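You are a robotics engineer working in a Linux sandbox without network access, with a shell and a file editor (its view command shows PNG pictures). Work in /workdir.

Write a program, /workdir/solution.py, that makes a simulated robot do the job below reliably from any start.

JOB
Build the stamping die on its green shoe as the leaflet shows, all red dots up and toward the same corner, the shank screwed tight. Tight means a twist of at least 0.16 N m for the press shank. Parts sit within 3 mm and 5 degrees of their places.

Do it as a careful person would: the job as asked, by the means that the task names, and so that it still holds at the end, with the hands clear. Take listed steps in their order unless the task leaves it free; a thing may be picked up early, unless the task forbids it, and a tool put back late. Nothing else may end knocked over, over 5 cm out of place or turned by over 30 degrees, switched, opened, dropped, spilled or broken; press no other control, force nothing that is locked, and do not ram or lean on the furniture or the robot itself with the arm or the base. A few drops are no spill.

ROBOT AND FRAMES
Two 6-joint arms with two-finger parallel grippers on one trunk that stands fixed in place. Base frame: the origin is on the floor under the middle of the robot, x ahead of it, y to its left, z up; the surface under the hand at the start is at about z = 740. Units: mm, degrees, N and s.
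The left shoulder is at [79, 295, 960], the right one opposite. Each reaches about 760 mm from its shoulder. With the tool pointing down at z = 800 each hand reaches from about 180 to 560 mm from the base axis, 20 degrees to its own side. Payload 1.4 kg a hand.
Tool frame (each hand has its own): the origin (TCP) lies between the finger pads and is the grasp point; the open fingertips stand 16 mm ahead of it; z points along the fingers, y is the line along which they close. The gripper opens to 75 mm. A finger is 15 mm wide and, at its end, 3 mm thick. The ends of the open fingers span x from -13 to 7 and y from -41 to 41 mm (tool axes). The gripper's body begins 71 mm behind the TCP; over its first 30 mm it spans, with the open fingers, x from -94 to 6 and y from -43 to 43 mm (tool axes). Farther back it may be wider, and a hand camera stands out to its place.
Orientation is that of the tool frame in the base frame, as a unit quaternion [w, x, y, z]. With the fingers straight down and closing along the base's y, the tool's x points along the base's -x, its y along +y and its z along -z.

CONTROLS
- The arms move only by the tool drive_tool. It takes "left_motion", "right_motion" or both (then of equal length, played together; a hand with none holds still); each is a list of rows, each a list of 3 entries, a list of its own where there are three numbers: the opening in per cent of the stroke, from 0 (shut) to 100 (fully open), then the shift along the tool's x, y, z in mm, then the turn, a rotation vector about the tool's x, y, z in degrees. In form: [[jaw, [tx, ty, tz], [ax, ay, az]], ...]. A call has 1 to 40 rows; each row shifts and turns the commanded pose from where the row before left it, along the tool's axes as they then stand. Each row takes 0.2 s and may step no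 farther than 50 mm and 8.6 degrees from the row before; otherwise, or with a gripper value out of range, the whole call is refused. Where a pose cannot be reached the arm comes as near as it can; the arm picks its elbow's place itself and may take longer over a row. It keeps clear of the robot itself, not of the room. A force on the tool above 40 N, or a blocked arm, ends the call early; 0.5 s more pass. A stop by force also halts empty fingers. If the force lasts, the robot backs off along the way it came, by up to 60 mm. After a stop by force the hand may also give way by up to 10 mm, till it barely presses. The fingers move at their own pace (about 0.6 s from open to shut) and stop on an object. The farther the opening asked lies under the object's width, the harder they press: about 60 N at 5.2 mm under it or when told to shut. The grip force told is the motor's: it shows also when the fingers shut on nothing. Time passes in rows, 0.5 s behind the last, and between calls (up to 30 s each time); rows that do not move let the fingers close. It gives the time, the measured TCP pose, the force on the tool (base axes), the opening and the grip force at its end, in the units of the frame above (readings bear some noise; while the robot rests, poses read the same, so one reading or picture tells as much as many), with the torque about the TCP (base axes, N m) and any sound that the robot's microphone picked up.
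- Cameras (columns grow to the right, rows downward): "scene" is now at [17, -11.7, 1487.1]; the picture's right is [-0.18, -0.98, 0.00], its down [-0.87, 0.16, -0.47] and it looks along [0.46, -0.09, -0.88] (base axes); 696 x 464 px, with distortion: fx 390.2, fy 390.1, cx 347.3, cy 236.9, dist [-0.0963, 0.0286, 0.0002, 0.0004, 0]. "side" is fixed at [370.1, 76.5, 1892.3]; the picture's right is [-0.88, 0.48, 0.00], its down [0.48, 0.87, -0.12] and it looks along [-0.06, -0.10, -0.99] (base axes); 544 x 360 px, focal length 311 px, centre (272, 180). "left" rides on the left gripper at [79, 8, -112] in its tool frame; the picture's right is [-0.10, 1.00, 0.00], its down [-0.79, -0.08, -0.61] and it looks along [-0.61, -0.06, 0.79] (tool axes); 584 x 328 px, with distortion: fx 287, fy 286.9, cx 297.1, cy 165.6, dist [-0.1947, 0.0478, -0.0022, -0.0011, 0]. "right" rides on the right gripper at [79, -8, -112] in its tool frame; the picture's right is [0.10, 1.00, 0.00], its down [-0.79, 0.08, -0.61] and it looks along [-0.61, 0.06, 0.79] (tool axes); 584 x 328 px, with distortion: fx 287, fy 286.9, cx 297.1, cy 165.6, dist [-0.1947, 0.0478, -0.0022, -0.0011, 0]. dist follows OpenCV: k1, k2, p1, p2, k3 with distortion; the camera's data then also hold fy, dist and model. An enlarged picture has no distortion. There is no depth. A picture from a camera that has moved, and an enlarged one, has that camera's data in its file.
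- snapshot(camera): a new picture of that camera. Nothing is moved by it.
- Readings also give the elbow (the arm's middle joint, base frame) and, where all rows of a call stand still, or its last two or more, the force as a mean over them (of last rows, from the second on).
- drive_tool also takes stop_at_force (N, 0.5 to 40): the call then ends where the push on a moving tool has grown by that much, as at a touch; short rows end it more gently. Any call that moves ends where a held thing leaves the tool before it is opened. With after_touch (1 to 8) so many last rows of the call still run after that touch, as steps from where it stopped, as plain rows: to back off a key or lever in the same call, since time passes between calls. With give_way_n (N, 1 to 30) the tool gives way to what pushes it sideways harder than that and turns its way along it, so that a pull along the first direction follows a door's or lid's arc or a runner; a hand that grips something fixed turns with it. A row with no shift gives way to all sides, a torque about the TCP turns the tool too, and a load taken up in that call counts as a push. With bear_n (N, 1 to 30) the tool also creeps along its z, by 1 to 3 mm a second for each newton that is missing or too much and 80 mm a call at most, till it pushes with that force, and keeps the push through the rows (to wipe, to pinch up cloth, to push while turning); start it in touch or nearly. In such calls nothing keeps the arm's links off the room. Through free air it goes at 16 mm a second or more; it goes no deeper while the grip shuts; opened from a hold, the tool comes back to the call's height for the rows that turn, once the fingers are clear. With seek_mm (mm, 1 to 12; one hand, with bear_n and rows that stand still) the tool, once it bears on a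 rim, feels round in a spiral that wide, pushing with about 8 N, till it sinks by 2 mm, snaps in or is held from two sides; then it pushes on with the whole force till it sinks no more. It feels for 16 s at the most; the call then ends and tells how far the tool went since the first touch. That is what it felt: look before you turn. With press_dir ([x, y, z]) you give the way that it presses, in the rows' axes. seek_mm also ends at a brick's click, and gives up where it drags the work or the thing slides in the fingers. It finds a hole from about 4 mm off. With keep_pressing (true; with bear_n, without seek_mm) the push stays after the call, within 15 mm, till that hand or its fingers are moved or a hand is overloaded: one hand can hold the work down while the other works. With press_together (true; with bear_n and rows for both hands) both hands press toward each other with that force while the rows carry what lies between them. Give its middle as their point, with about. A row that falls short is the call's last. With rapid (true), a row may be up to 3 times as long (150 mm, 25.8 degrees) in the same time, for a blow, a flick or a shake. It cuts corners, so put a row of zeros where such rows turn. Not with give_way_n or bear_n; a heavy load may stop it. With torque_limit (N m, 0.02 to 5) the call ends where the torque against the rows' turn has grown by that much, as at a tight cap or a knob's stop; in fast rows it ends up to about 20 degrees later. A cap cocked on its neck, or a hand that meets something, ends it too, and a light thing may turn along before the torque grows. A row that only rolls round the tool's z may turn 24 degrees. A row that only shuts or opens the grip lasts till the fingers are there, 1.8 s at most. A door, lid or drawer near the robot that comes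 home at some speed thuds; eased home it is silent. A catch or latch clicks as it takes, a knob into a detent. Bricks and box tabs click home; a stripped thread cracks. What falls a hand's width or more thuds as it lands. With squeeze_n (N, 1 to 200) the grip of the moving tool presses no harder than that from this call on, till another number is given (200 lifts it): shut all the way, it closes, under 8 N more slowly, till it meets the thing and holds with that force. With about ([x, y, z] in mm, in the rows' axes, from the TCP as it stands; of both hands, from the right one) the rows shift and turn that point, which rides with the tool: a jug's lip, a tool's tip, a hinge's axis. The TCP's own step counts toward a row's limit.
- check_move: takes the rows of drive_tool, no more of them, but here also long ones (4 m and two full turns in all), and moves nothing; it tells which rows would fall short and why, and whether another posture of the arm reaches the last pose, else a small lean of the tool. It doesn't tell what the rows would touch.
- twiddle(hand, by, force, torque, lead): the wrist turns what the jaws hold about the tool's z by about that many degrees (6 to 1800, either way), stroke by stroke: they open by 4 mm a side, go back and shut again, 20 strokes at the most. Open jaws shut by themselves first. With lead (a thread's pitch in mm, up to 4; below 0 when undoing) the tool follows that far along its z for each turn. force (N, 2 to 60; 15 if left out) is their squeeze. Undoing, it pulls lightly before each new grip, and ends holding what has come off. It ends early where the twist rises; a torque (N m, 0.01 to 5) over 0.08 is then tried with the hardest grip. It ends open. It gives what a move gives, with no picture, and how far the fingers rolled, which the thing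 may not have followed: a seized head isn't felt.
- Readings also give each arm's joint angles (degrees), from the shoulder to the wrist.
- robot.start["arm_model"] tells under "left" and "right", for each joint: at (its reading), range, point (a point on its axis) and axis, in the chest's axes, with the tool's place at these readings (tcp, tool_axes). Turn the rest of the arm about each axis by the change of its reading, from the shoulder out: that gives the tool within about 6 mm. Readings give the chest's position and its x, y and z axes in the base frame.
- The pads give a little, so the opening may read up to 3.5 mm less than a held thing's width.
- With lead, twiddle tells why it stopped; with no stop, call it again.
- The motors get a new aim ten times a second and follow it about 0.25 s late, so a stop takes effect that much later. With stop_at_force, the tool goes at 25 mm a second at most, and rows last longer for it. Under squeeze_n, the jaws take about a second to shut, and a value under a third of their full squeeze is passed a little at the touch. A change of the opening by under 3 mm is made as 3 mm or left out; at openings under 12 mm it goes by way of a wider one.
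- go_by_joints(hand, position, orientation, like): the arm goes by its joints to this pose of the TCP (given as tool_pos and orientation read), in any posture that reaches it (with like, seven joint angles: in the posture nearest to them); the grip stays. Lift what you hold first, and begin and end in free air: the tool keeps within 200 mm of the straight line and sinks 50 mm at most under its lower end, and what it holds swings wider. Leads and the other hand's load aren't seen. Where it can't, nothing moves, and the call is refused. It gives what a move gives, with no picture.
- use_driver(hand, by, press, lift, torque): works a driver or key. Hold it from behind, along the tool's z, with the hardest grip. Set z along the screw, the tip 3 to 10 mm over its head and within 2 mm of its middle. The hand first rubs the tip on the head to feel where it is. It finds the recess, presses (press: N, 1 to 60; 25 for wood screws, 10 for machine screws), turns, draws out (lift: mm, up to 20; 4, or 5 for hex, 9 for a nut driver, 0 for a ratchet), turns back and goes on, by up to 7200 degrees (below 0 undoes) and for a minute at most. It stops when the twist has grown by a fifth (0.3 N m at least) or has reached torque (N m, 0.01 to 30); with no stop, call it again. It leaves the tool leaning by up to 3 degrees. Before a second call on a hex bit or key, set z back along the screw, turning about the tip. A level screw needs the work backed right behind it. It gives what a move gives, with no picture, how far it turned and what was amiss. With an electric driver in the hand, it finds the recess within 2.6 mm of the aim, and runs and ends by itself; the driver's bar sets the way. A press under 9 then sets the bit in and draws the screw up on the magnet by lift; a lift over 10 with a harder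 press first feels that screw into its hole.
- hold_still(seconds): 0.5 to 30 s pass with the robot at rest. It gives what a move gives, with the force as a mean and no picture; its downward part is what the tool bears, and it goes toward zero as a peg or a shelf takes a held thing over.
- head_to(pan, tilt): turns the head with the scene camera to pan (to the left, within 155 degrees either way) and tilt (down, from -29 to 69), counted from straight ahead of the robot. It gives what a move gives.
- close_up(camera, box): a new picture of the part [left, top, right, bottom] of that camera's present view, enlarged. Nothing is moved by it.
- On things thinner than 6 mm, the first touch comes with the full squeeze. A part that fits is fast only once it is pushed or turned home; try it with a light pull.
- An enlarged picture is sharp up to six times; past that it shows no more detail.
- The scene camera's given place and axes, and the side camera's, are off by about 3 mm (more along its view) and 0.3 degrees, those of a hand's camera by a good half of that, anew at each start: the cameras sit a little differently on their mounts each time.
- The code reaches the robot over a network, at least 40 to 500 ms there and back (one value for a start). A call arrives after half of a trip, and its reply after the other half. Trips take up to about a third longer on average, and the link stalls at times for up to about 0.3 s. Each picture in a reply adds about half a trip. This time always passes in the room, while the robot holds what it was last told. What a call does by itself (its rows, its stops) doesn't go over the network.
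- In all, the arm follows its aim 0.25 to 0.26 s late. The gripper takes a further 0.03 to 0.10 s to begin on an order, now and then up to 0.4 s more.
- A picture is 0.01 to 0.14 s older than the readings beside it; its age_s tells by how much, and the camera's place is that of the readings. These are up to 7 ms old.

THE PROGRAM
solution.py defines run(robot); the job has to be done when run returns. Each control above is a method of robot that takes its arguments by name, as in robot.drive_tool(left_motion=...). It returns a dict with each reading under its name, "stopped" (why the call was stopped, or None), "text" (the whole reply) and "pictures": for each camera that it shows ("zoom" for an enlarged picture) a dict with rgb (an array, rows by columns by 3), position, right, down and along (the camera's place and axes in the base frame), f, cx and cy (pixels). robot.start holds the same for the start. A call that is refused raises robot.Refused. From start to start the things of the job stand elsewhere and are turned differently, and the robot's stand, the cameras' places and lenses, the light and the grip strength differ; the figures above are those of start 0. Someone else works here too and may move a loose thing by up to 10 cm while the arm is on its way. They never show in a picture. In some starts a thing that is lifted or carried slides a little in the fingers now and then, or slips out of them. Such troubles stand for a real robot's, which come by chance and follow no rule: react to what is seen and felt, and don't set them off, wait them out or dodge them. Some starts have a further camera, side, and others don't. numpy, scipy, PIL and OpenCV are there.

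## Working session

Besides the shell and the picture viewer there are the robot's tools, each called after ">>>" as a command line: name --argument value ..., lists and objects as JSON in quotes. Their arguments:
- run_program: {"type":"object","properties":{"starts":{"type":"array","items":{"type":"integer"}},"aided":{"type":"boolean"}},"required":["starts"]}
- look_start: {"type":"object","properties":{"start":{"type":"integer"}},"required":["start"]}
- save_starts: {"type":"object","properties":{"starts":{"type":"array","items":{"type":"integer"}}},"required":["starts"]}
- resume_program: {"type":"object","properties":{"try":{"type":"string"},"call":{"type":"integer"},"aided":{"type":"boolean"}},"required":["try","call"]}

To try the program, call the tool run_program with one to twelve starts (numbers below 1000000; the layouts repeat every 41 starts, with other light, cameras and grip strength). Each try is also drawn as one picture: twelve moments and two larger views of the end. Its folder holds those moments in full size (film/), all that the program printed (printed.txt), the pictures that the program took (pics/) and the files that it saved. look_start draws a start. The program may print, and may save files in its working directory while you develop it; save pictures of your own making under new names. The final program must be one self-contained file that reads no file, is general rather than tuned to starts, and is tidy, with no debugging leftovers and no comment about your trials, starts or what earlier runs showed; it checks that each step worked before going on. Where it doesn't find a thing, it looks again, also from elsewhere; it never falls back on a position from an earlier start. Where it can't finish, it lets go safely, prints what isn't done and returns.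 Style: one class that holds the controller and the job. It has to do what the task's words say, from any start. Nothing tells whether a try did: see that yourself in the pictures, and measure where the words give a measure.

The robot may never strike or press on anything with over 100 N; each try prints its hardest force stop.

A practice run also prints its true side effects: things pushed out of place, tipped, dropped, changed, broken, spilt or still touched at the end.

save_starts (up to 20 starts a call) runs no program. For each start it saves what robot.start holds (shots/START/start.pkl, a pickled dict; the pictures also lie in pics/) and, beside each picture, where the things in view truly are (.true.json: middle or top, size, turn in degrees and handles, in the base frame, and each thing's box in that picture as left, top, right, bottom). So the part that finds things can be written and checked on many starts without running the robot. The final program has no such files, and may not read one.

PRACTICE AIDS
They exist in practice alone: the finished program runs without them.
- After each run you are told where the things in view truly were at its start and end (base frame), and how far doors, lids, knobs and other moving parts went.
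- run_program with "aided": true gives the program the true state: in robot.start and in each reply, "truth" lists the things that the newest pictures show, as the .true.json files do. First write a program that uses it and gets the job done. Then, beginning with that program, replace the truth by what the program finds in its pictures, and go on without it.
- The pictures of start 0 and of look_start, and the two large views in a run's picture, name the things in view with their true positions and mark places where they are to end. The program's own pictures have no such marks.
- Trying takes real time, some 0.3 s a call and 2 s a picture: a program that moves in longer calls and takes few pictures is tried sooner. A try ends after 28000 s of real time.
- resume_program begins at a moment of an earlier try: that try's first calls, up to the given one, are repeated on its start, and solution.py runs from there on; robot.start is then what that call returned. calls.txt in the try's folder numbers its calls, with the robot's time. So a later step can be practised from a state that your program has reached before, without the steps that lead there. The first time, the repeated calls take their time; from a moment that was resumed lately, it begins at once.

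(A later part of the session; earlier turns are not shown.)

```bash
cd /workdir && sed -n 800,1160p src/f_builder.py
```

```text
    def line_up(self, arm, place):
        """Brings the held part close over its place.  A covered place is measured on the way in from the side."""
        if place.covered:
            shift = self.aside(arm, place)
            for share in (1.3, 1):
                self.slide(arm, pose(share * shift) @ self.over(arm, place, place.depth + 10))
            self.sight_place(arm, place)
            self.slide(arm, self.over(arm, place, place.depth + 8))
        for _ in range(4):
            self.slide(arm, self.over(arm, place, place.depth + 3))
            error = self.misfit(arm, place)
            if norm(error[:2]) < 1.0 and norm(error[3:]) < 1.0 * DEG:
                return

    def back_out(self, arm, place):
        self.slide(arm, self.over(arm, place, place.depth + 4 + 6 * place.covered), 30, pressing=True)

    def dips_in(self, arm, place, pressing):
        """Lowers the held part a little way into its place, and tells whether all of its foot has gone in."""
        self.slide(arm, self.over(arm, place, place.depth - 5), 20, pressing)
        self.misfit(arm, place)
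        return place.foot_height(arm.held) < place.depth - 1.7

    def enter(self, arm, place):
        """Lines the held part up over its place and feels it in."""
        ahead = unit((place.world()[:3, 3] - arm.camera.world()[:3, 3]) * [1, 1, 0])
        try:
            for place.nudge in np.dot(NUDGES, [ahead, np.cross(Z, ahead)]):
                self.line_up(arm, place)
                if self.dips_in(arm, place, False):
                    return
                self.wiggle(arm, place.world()[:3, 3], 2.2, 0)
                if self.dips_in(arm, place, True):
                    return
                self.back_out(arm, place)
        finally:
            place.nudge = np.zeros(3)
        raise Setback(f"the {place.kind} doesn't go in")

    def push_home(self, arm, place):
        """Takes the held part down to its seat, lets it go and sees that it stays there."""
        part, last, stalls = arm.held, np.inf, 0
        while True:
            self.slide(arm, self.over(arm, place, -3), 40, pressing=True, stop_at_force=9)
            height = self.misfit(arm, place)[2]
            if height < 2.5:
                break
            stalls += height > last - 1.5
            if stalls > 3:
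                raise Setback(f"the {part.kind} doesn't go down")
            if place.foot_height(part) > place.depth - 2:
                self.back_out(arm, place)
                self.enter(arm, place)
            elif height > last - 1.5:
                self.slide(arm, self.over(arm, place, height - 2), 20, pressing=True)
                at_mouth = height > place.depth - 6
                self.wiggle(arm, place.world()[:3, 3] + Z * (place.depth - 5), max(0.5, stalls * at_mouth), 2)
            last = min(last, height)
        self.let_go(arm)
        if not self.settle(arm, part):
            raise Setback(f"the {part.kind} isn't down in its place")

    def settle(self, arm, part, heights=()):
        """Looks for a part in the place where it was let go, or at these heights over it; for a guide or a pillar
        also beside it.  Tells whether it is down in its place."""
        place, root = part.place, part.place.root()
        part.put(root, inv(root.T) @ place.world(), spread((0.6, 0.6, 1.1), (1.5, 1.5, 1)))
        guesses = [raised(part.T, height) for height in heights]
        if part.kind == "guide":
            guesses += [part.T @ pose(side * y * Y) @ turn(X, roll * DEG, part.shape.middle)
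                        for side in (-1, 1) for y in (8, 11, 14, 17) for roll in (0, 90)]
        if part.kind == "pillar" and len(heights):
            guesses += [pose((x, y, place.depth)) @ part.T for x, y in itertools.product(range(-28, 29, 4), repeat=2)]
        if not self.look(arm, part, place, guesses):
            self.lose(part)
            return False
        self.note("error", place.error(part))
        play = 0.5 + part.T[2, 3] / 100
        part.cov = spread((play, play, 0.3), (0.3, 0.3, play))
        place.taken = place.is_under(part) and place.error(part)[2] < 3
        part.built_in = place.taken and root is self.shoe
        if not place.taken:
            part.seat = part.T
        return place.taken

    def bring(self, place):
        """Takes a loose part to its place, or to a spot on the table from which it can be taken there.
        Tells whether the place is filled."""
        if place.taken:
            return True
        goal, arm = place.world(), self.right
        loose = [part for part in self.find(place.kind) if not part.built_in]
        if not loose or place.parent not in self.things:
            raise Setback(f"the {place.parent.kind if loose else place.kind} can't be found")
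        astray = [part for part in loose if part.place is place]
        plan = min((self.plan(arm, part, part.world(), goal, place) for part in astray or loose),
                   key=lambda plan: plan.cost)
        half_in = bool(astray) and place.is_under(plan.part)
        relay = self.plan_relay(plan.part, place) if plan.cost > 3 and not half_in else None
        least = min(plan.cost, relay.cost + 1.5 if relay else np.inf)
        drag = self.plan_drag(plan.part) if least > 7 and plan.part.parent is None else None
        self.note("plan", place.kind, plan.cost, relay and (relay.cost, relay.arm.name, relay.goal[:3, 3]), drag and (drag.cost, drag.arm.name, drag.way))
        if drag and drag.cost + 4 < least and not 20 < least < 40:
            self.drag(drag)
            return False
        if least < plan.cost:
            self.pick(relay)
            self.lift(relay.arm)
            self.set_down(relay.arm, relay.goal)
            return False
        if not np.isfinite(plan.cost):
            self.inspect(plan.part, self.any_direction())
            raise Setback(f"the {place.kind} can't be reached")
        if half_in:
            plan.goal = nearest_like(place.kind, goal, plan.start)
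        place.T = inv(place.parent.world()) @ plan.goal
        self.pick(plan)
        if not half_in:
            self.lift(arm)
            self.approach(arm, place)
            self.enter(arm, place)
        self.push_home(arm, place)
        return True

    # -------------------------------------------------------------- screwing

    def plan_stroke(self, place, started):
        """The grip for a long and easy clockwise stroke on the shank in its place, and where the stroke begins."""
        arm, shank = self.right, self.shank
        holds, widths, costs, unseen = grips("shank")
        alike = raised(place.world(), 3) @ np.array(ANY_TURN)
        poses = (alike[None] @ holds[:, None]).reshape(-1, 4, 4)
        strain = self.strain(arm, poses, np.full(len(poses), widths[0]), 20, 6, shank).reshape(len(holds), -1)
        picking, starts = self.grip_costs(arm, shank, shank.world(), 50, 5)
        options = []
        for count in range(2, 13):
            worst = np.max([np.roll(strain, k, 1) for k in range(count + 1)], 0)
            total = worst + (costs + (0 if started else picking + 10 * unseen))[:, None] + 14 / count
            k, first = np.unravel_index(np.argmin(total), total.shape)
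            start = nearest_like("shank", shank.world(), alike[first]) if started else starts[k]
            options.append(SimpleNamespace(cost=total[k, first], arm=arm, part=shank, grip=holds[k], width=widths[k],
                                           start=start, goal=raised(alike[first], -3), sweep=count * 15 * DEG))
        return min(options, key=lambda option: option.cost)

    def swing(self, arm, place, angle, sink=0, speed=100, pressing=False, **options):
        """Turns the tool about the upright axis of a place.  Tells whether nothing stopped it."""
        T, axis = arm.placed(arm.aim if pressing else arm.q), place.world()[:3, 3]
        poses = [raised(turn(Z, s * angle, axis) @ T, -s * sink) for s in np.linspace(0, 1, 40)]
        return self.follow(arm, arm.solve(np.array(poses))[0], speed, **options)

    def swing_back(self, arm, place):
        """Takes the tool back to where the strokes begin."""
        self.swing(arm, place, (np.pi / 2 - place.error(self.shank)[5]) % (2 * np.pi) - np.pi / 2)

    def catch_thread(self, arm, place, sweep):
        """Presses the held shank into the mouth of its hole and turns it, till a light pull shows that it holds."""
        for attempt in range(4):
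            self.line_up(arm, place)
            self.slide(arm, self.over(arm, place, place.depth - 4), 20)
            if attempt or self.misfit(arm, place)[2] > place.depth:
                self.wiggle(arm, place.world()[:3, 3], 1.5 + attempt, 0)
            self.swing(arm, place, -sweep, 0.5, pressing=True, torque_limit=TIGHT)
            self.slide(arm, raised(arm.tool.T, 4), 20, pressing=True)
            if self.misfit(arm, place)[2] < place.depth + 0.8:
                self.slide(arm, raised(arm.placed(arm.aim), -4), 20, pressing=True)
                self.misfit(arm, place)
                return
            self.slide(arm, raised(arm.tool.T, 4))
            self.swing_back(arm, place)
        raise Setback("the shank's thread doesn't catch")

    def regrip(self, plan, place):
        """Opens the fingers round the shank, goes back to where the strokes begin and grips it again."""
        arm, shank, root = plan.arm, self.shank, place.root()
        height, arm.held = place.error(shank)[2], None
        shank.put(root, inv(root.T) @ shank.world(), spread((0.7, 0.7, 0.7), (1, 1, 1)))
        self.set_jaw(arm, opening(plan.width, 6))
        self.swing_back(arm, place)
        shank.put(root, inv(root.T) @ raised(place.world(), height), shank.cov)
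        self.sight(arm, shank)
        self.grasp(plan)

    def run_in(self, plan, place):
        """Turns the shank down stroke by stroke till its collar meets the plate, and then tightens it slowly."""
        arm, turned = plan.arm, 0
        for _ in range(int(place.depth / PITCH * 2 * np.pi / plan.sweep) + 8):
            self.regrip(plan, place)
            ran = self.swing(arm, place, -plan.sweep, 1.5 + plan.sweep / 4, torque_limit=SEATED)
            error = self.misfit(arm, place)
            turned += abs(error[5])
            if not ran:
                self.regrip(plan, place)
                ran = self.swing(arm, place, -min(plan.sweep, 40 * DEG), 1, 12, torque_limit=TIGHT)
                twist = self.reply[arm.name + "_wrist_torque"][2]
                if (not ran or twist > TIGHT + 0.1) and self.misfit(arm, place)[2] < 1.5:
                    return
            if error[2] > place.depth - 1.5 and turned > 4 * np.pi:
                break
        raise Setback("the shank doesn't go down")

    def screw_in(self, place):
        """Stands the shank in its rest, or from there screws it into the top plate.  Tells whether it is tight."""
        arm, shank = self.right, self.shank
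        started = shank.place is place and shank in self.things
        if not started and not self.stand.taken:
            self.bring(self.stand)
            return False
        plan = self.plan_stroke(place, started)
        self.note("plan stroke", plan.cost, plan.sweep / DEG, np.degrees(np.arccos(-(plan.goal @ plan.grip)[2, 2])))
        if not np.isfinite(plan.cost):
            raise Setback("the shank can't be turned")
        place.T = inv(place.parent.world()) @ plan.goal
        self.pick(plan)
        if not started:
            self.lift(arm)
            self.approach(arm, place)
            self.catch_thread(arm, place, plan.sweep)
        self.run_in(plan, place)
        self.let_go(arm)
        return self.settle(arm, shank)

    def gauge_stack(self):
        """Measures how the parts stand over the shoe with the head's camera, which knows the vertical best.
        Where that can't make the die out, the hand's measure stays."""
        self.park(self.right)
        camera = Frame(self.head, cov=spread(4, 0.25))
        shoe = Frame(self.shoe.T, cov=ON_TABLE + spread((4, 4, 0), 0), kind="shoe")
        twins = {part: Frame(part.T, shoe, spread((3, 3, 0.3), (0.3, 0.3, 3)), part.kind)
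                 for part in self.riders(self.shoe)[1:]}
        bodies = [shoe, *twins.values()]
        local = apply(inv(camera.T), np.vstack([body.corners(15) for body in bodies]))
        others = [thing for thing in self.things if not thing.rides_on(self.shoe)]
        view = View(self.close_up("scene", local[:, :2] / local[:, 2:], 6), camera, [self.mount, *others])
        view.search(bodies, shoe)
        upper = [part for part in twins if part.T[2, 3] > 30]
        free = [camera, shoe, *map(twins.get, upper)]
        view.refine(view.visible_edges(bodies), free, [frame.T for frame in free], (8, 5, 4, 3, 3))
        self.note("gauge fit", view.support(view.visible_edges(bodies)))
        if view.support(view.visible_edges(bodies)) > GOOD_FIT:
            for part in upper:
                part.put(self.shoe, twins[part].T, spread(0.4, 0.3))

    def straighten(self, place):
        """Sets the top plate square over the shoe, since the tightening leans the pillars.  Tells whether it was."""
        def is_square(error, limit):
            return norm(error[:2]) < limit and abs(error[5]) < 1.3 * limit * DEG

        arm, plate = self.right, self.shank.place.parent
        if plate not in self.things:
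            raise Setback("the top plate can't be found")
        self.vantage(arm, plate.middle(), 200)
        self.sight(arm, plate)
        place.T = nearest_like(plate.kind, place.T, plate.T)
        self.note("error", place.error(plate))
        self.gauge_stack()
        self.note("error", place.error(plate))
        if is_square(place.error(plate), min(0.7 + 0.3 * len(self.leans), 2.5)):
            return True
        self.leans.append(place.error(plate))
        spring_back = np.clip(0.8 * sum(self.leans[1:], np.zeros(6)), -2, 2)
        plan = self.plan(arm, plate, plate.world(), place.world(), place)
        if not np.isfinite(plan.cost):
            raise Setback("the top plate can't be reached")
        place.T = inv(self.shoe.T) @ nearest_like(plate.kind, place.world(), plan.start)
        self.pick(plan)
        self.slide(arm, self.over(arm, place, place.error(plate)[2] - 0.5), 20)
        for _ in range(4):
            error = self.misfit(arm, place) + spring_back
            if is_square(error, 0.5):
                break
            back = pose(-0.8 * error[:3] * [1, 1, 0]) @ turn(Z, -0.8 * error[5], plate.middle())
            self.slide(arm, back @ arm.placed(arm.aim), 20, pressing=True)
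        self.let_go(arm)
        self.settle(arm, plate)
        return False

    def return_rest(self, place):
        """Puts the shank's rest back if a falling part has knocked it away.  Tells whether it is where it belongs."""
        way = (self.rest_home - self.rest.middle()) * [1, 1, 0]
        if norm(way) < 25:
            return True
        plan = self.plan(self.right, self.rest, self.rest.T, pose(way) @ self.rest.T)
        if self.rest not in self.things or not np.isfinite(plan.cost):
            raise Setback("the rest can't be put back")
        self.pick(plan)
        self.lift(plan.arm)
        self.set_down(plan.arm, pose(way) @ plan.start)
        return False

    # ------------------------------------------------------------- the whole

    def free_hands(self):
        for arm in self.arms:
            if arm.held:
                self.put_back(arm)
            elif arm.jaw == 0:
                self.set_jaw(arm, opening(arm.width, 4))

    def recover(self):
        """Frees the hands and looks at everything anew.  Where someone else has moved the rest, there it belongs."""
        self.free_hands()
        before = self.rest.middle()
        self.survey()
        if not self.dropped:
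            self.rest_home += self.rest.middle() - before
        self.unsure = self.dropped = False

    def persist(self, work, place):
        """Works at a place till that is done, with a fresh look round after each setback.  Tells whether it is."""
        for _ in range(30):
            try:
                if self.unsure:
                    self.recover()
                if work(place):
                    return True
            except (Setback, self.robot.Refused) as trouble:
                print(f"Setback: {trouble}.")
                self.note("SETBACK", trouble)
                self.failures += [] if self.attempt is None else [self.attempt]
                self.attempt, self.unsure = None, True
        return False

    def withdraw(self):
        """Lets go of what is still held and takes both hands clear of the work."""
        for _ in range(3):
            try:
                self.free_hands()
                for arm in self.arms:
                    self.park(arm)
                return
            except (Setback, self.robot.Refused) as trouble:
                print(f"Setback: {trouble}.")

    def build(self):
        for arm in self.arms:
            self.find_fingers(arm)
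        self.take(self.robot.head_to(pan=-8, tilt=55))
        steps = [(f"set in the {place.kind}", self.bring, place) for place in self.places[:-1]]
        steps += [("screw the shank tight", self.screw_in, self.places[-1]),
                  ("square up the stack", self.straighten, self.square),
                  ("put the shank's rest back", self.return_rest, self.stand)]
        while steps and self.persist(*steps[0][1:]):
            steps.pop(0)
        self.withdraw()
        print("Not done: " + ", ".join(step[0] for step in steps) + "." if steps else "The die is built.")

    def note(self, *what):
        pass


def camera_pose(picture):
    axes = np.transpose([picture["right"], picture["down"], picture["along"]])
    return pose(picture["position"], Rotation.from_matrix(axes).as_matrix())


def run(robot):
    DieBuilder(robot).build()
```

```bash
cd /workdir && python3 build.py && ./res.sh && cat solution.py && cp -r src src_v10 && awk 'length>120' final.py | head && sed -n 1,77p src/a_geometry.py && cat src/d_arm.py
```

```text
2193 lines
import sys
sys.path.insert(0,'/workdir')
from devb import *
def run(robot):
    b=Dev(robot)
    b.stop_at=''
    try: b.build()
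    except Exception: b.note(traceback.format_exc()); print('EXC')
    b.note('real',time.time()-b.t0)
"""Builds the stamping die on its shoe.

The head camera finds the parts.  Each is then picked up and set in its seat under the hand's own
camera, which measures the held part and the die in one picture by fitting their edges.
Units: mm, N, s; angles in radians unless a name or a call says degrees.  Poses are 4x4 matrices.
"""
import copy
import functools
import itertools
from types import SimpleNamespace

import cv2
import numpy as np
from scipy.linalg import block_diag
from scipy.spatial import ConvexHull
from scipy.spatial.transform import Rotation

DEG = np.pi / 180
TABLE = 740.0
X, Y, Z = np.eye(3)


# ---------------------------------------------------------------------------------- poses

def rot(vector):
    return cv2.Rodrigues(np.asarray(vector, float))[0]


def rotvec(R):
    return Rotation.from_matrix(R).as_rotvec()


def pose(p=(0, 0, 0), R=np.eye(3)):
    T = np.eye(4)
    T[:3, :3], T[:3, 3] = R, p
    return T


def turn(axis, angle, about=(0, 0, 0)):
    R = rot(np.multiply(axis, angle))
    return pose(about - R @ about, R)


def inv(T):
    return np.linalg.inv(T)


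def apply(T, points):
    return np.asarray(points) @ np.swapaxes(T[..., :3, :3], -1, -2) + (T[:3, 3] if T.ndim == 2 else T[:, None, :3, 3])


def offset(A, B):
    """The shift and the turn that lead from pose A to pose B, in their parent's axes."""
    return np.r_[B[:3, 3] - A[:3, 3], rotvec(B[:3, :3] @ A[:3, :3].T)]


def moved(T, step):
    return pose(T[:3, 3] + step[:3], rot(step[3:]) @ T[:3, :3])


def raised(T, height):
    return pose((0, 0, height)) @ T


def norm(v):
    return float(np.linalg.norm(v))


def unit(v):
    return v / norm(v)


def spread(shift, degrees):
    """The covariance of a pose, from its standard deviations along and about the three axes."""
    return np.diag(np.r_[np.broadcast_to(shift, 3), np.broadcast_to(degrees, 3) * DEG] ** 2 + 1e-10)



# ------------------------------------------------------------------------------------ arm

def turns(axis, angles):
    return Rotation.from_rotvec(np.multiply.outer(angles, axis)).as_matrix()


class Arm:
    """Kinematics of one arm, and an estimate of how its true pose differs from its readings.

    Joint angles are counted about base z, three times y, then z and x of the level arm.  The errors are
    a fixed offset and a changing slack for each joint, and a shift and a tilt of the arm's base.
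    """

    UPPER, FORE, WRIST, SHOULDER = 264.0, np.array([245.0, 60.0]), 74.0, 20.0
    TCP = np.array([44.0, 0.0, 166.3])      # from the crossing of the last two axes, in tool axes
    TOOL = rot(Y * 90 * DEG)
    SLACK = np.array([0.2, 0.2, 0.25, 0.4, 0.4, 0.4]) * DEG

    def __init__(self, name, start):
        model = start["arm_model"][name]
        self.name, self.side = name, 1 if name == "left" else -1
        self.base = np.add(start["chest position"], np.multiply(model["point"][0], [1, 1, 0]))
        sign = -self.side * np.array([1, -self.side, -self.side, -self.side, -1, 1])
        ranges = np.delete(model["range"], 2, axis=0) - np.array([0, 0, 90, 0, 90, 0])[:, None]
        self.limits = np.sort(sign[:, None] * ranges, axis=1) * DEG
        self.forget()
        self.tool = Frame(np.eye(4))
        self.camera = Frame(None, self.tool, spread(1.7, 0.02))
        self.fingers = Frame(np.eye(4), self.tool)
        self.q = self.aim = self.held = None
        self.origin = self.pickup = None    # where the held part was taken from, and the tool's pose there
        self.gap = self.jaw = self.width = 75.0

    def forget(self):
        """Starts the estimate of the errors afresh."""
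        self.errors, self.looks = np.zeros(18), 0
        self.cov = np.diag(np.r_[np.full(6, 2.2 * DEG), self.SLACK, np.full(3, 9.0), np.full(3, 0.6 * DEG)] ** 2)

    def joints_at(self, q):
        """Shoulder, elbow, wrist pitch joint and wrist crossing for n x 6 joint angles: n x 4 x 3."""
        pitch = np.cumsum(q[:, 1:4], axis=1)
        c, s = np.cos(pitch).T, np.sin(pitch).T
        out = np.cumsum([self.SHOULDER + 0 * c[0], self.UPPER * s[0], self.FORE @ [c[1], s[1]], self.WRIST * c[2]], 0).T
        up = np.cumsum([0 * c[0], self.UPPER * c[0], self.FORE @ [-s[1], c[1]], -self.WRIST * s[2]], 0).T
        return self.base + np.stack([out * np.cos(q[:, :1]), out * np.sin(q[:, :1]), up], -1)

    def forward(self, q):
        many = np.atleast_2d(q)
        T = np.tile(np.eye(4), (len(many), 1, 1))
        T[:, :3, :3] = (turns(Z, many[:, 0]) @ turns(Y, many[:, 1:4].sum(1)) @ turns(Z, many[:, 4])
                        @ turns(X, many[:, 5]) @ self.TOOL)
        T[:, :3, 3] = self.joints_at(many)[:, 3] + T[:, :3, :3] @ self.TCP
        return T if np.ndim(q) == 2 else T[0]

    def inverse(self, T, offsets=0):
        """Joint readings for tool poses, and the room in degrees that is left to the nearest joint limit."""
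        many = T.reshape(-1, 4, 4)
        wrist = many[:, :3, 3] - many[:, :3, :3] @ self.TCP - self.base
        swing = np.arctan2(wrist[:, 1], wrist[:, 0])
        M = turns(Z, -swing) @ many[:, :3, :3] @ self.TOOL.T
        pitch = np.arctan2(-M[:, 2, 0], M[:, 0, 0])
        out = np.hypot(wrist[:, 0], wrist[:, 1]) - self.SHOULDER - self.WRIST * np.cos(pitch)
        up = wrist[:, 2] + self.WRIST * np.sin(pitch)
        span, fore = np.hypot(out, up), norm(self.FORE)
        cosine = (span ** 2 - self.UPPER ** 2 - fore ** 2) / (2 * self.UPPER * fore)
        bend = np.arccos(np.clip(cosine, -1, 1))
        shoulder = np.arctan2(out, up) - np.arctan2(fore * np.sin(bend), self.UPPER + fore * np.cos(bend))
        elbow = bend - np.arctan2(*self.FORE)
        q = np.c_[swing, shoulder, elbow, pitch - shoulder - elbow, np.arcsin(np.clip(M[:, 1, 0], -1, 1)),
                  np.arctan2(-M[:, 1, 2], M[:, 1, 1])] - offsets
        room = np.minimum(q - self.limits[:, 0], self.limits[:, 1] - q).min(1) / DEG
        stretch = np.minimum(bend, q[:, 2] + np.arctan2(*self.FORE)) / DEG
        room = np.minimum(room, (stretch - 12) / 2 - 50 * np.maximum(cosine - 1, 0))
        return (q, room) if T.ndim == 3 else (q[0], room[0])

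    def stand(self, errors):
        return moved(pose(self.base), errors[12:]) @ pose(-self.base)

    def placed(self, q, errors=None):
        """Where the tool truly is at these joint readings."""
        errors = self.errors if errors is None else errors
        return self.stand(errors) @ self.forward(q + errors[:6] + errors[6:12])

    def solve(self, T):
        """The joint readings at which the tool truly is at these poses, and the room left."""
        return self.inverse(inv(self.stand(self.errors)) @ T, self.errors[:6] + self.errors[6:12])

    def off_body(self, path, balls):
        """How far these balls on the tool stay from the robot's body, in truth and by the readings."""
        free = np.full(len(path), 40.0)
        for poses in (self.placed(path), self.forward(path)):
            near = poses[:, 0, 3] < 380
            distances = SHAPES["mount"].distance(apply(poses[near], balls[:, :3])) - balls[:, 3]
            free[near] = np.minimum(free[near], distances.min(1))
        return free

    def read(self, reply):
        w, *v = reply[self.name + "_orientation"]
        self.q = self.inverse(pose(reply[self.name + "_tool_pos"], Rotation.from_quat([*v, w]).as_matrix()))[0]
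        self.gap = reply[self.name + "_finger_gap"]
        self.tool.T = self.placed(self.q)

    def expect(self):
        """Forgets part of the slack before a new look, and gives the tool its pose and covariance."""
        keep = np.r_[np.ones(6), np.full(6, 0.5), np.ones(6)]
        self.errors = self.errors * keep
        self.cov = self.cov * np.outer(keep, keep) + np.diag((1 - keep ** 2) * np.tile(self.SLACK, 3) ** 2)
        self.tool.T = self.placed(self.q)
        self.flow = np.array([offset(self.tool.T, self.placed(self.q, self.errors + step)) * 1e5
                              for step in np.eye(18) * 1e-5]).T
        self.tool.cov = self.flow @ self.cov @ self.flow.T + spread(0.1, 0.01)

    def learn(self, cov):
        """Takes in that the tool has been seen at its frame's pose, with this covariance."""
        self.looks += 1
        gain = self.cov @ self.flow.T @ np.linalg.inv(self.tool.cov)
        for _ in range(3):
            self.errors = self.errors + gain @ offset(self.placed(self.q), self.tool.T)
        self.cov = self.cov - gain @ (self.tool.cov - cov) @ gain.T
```

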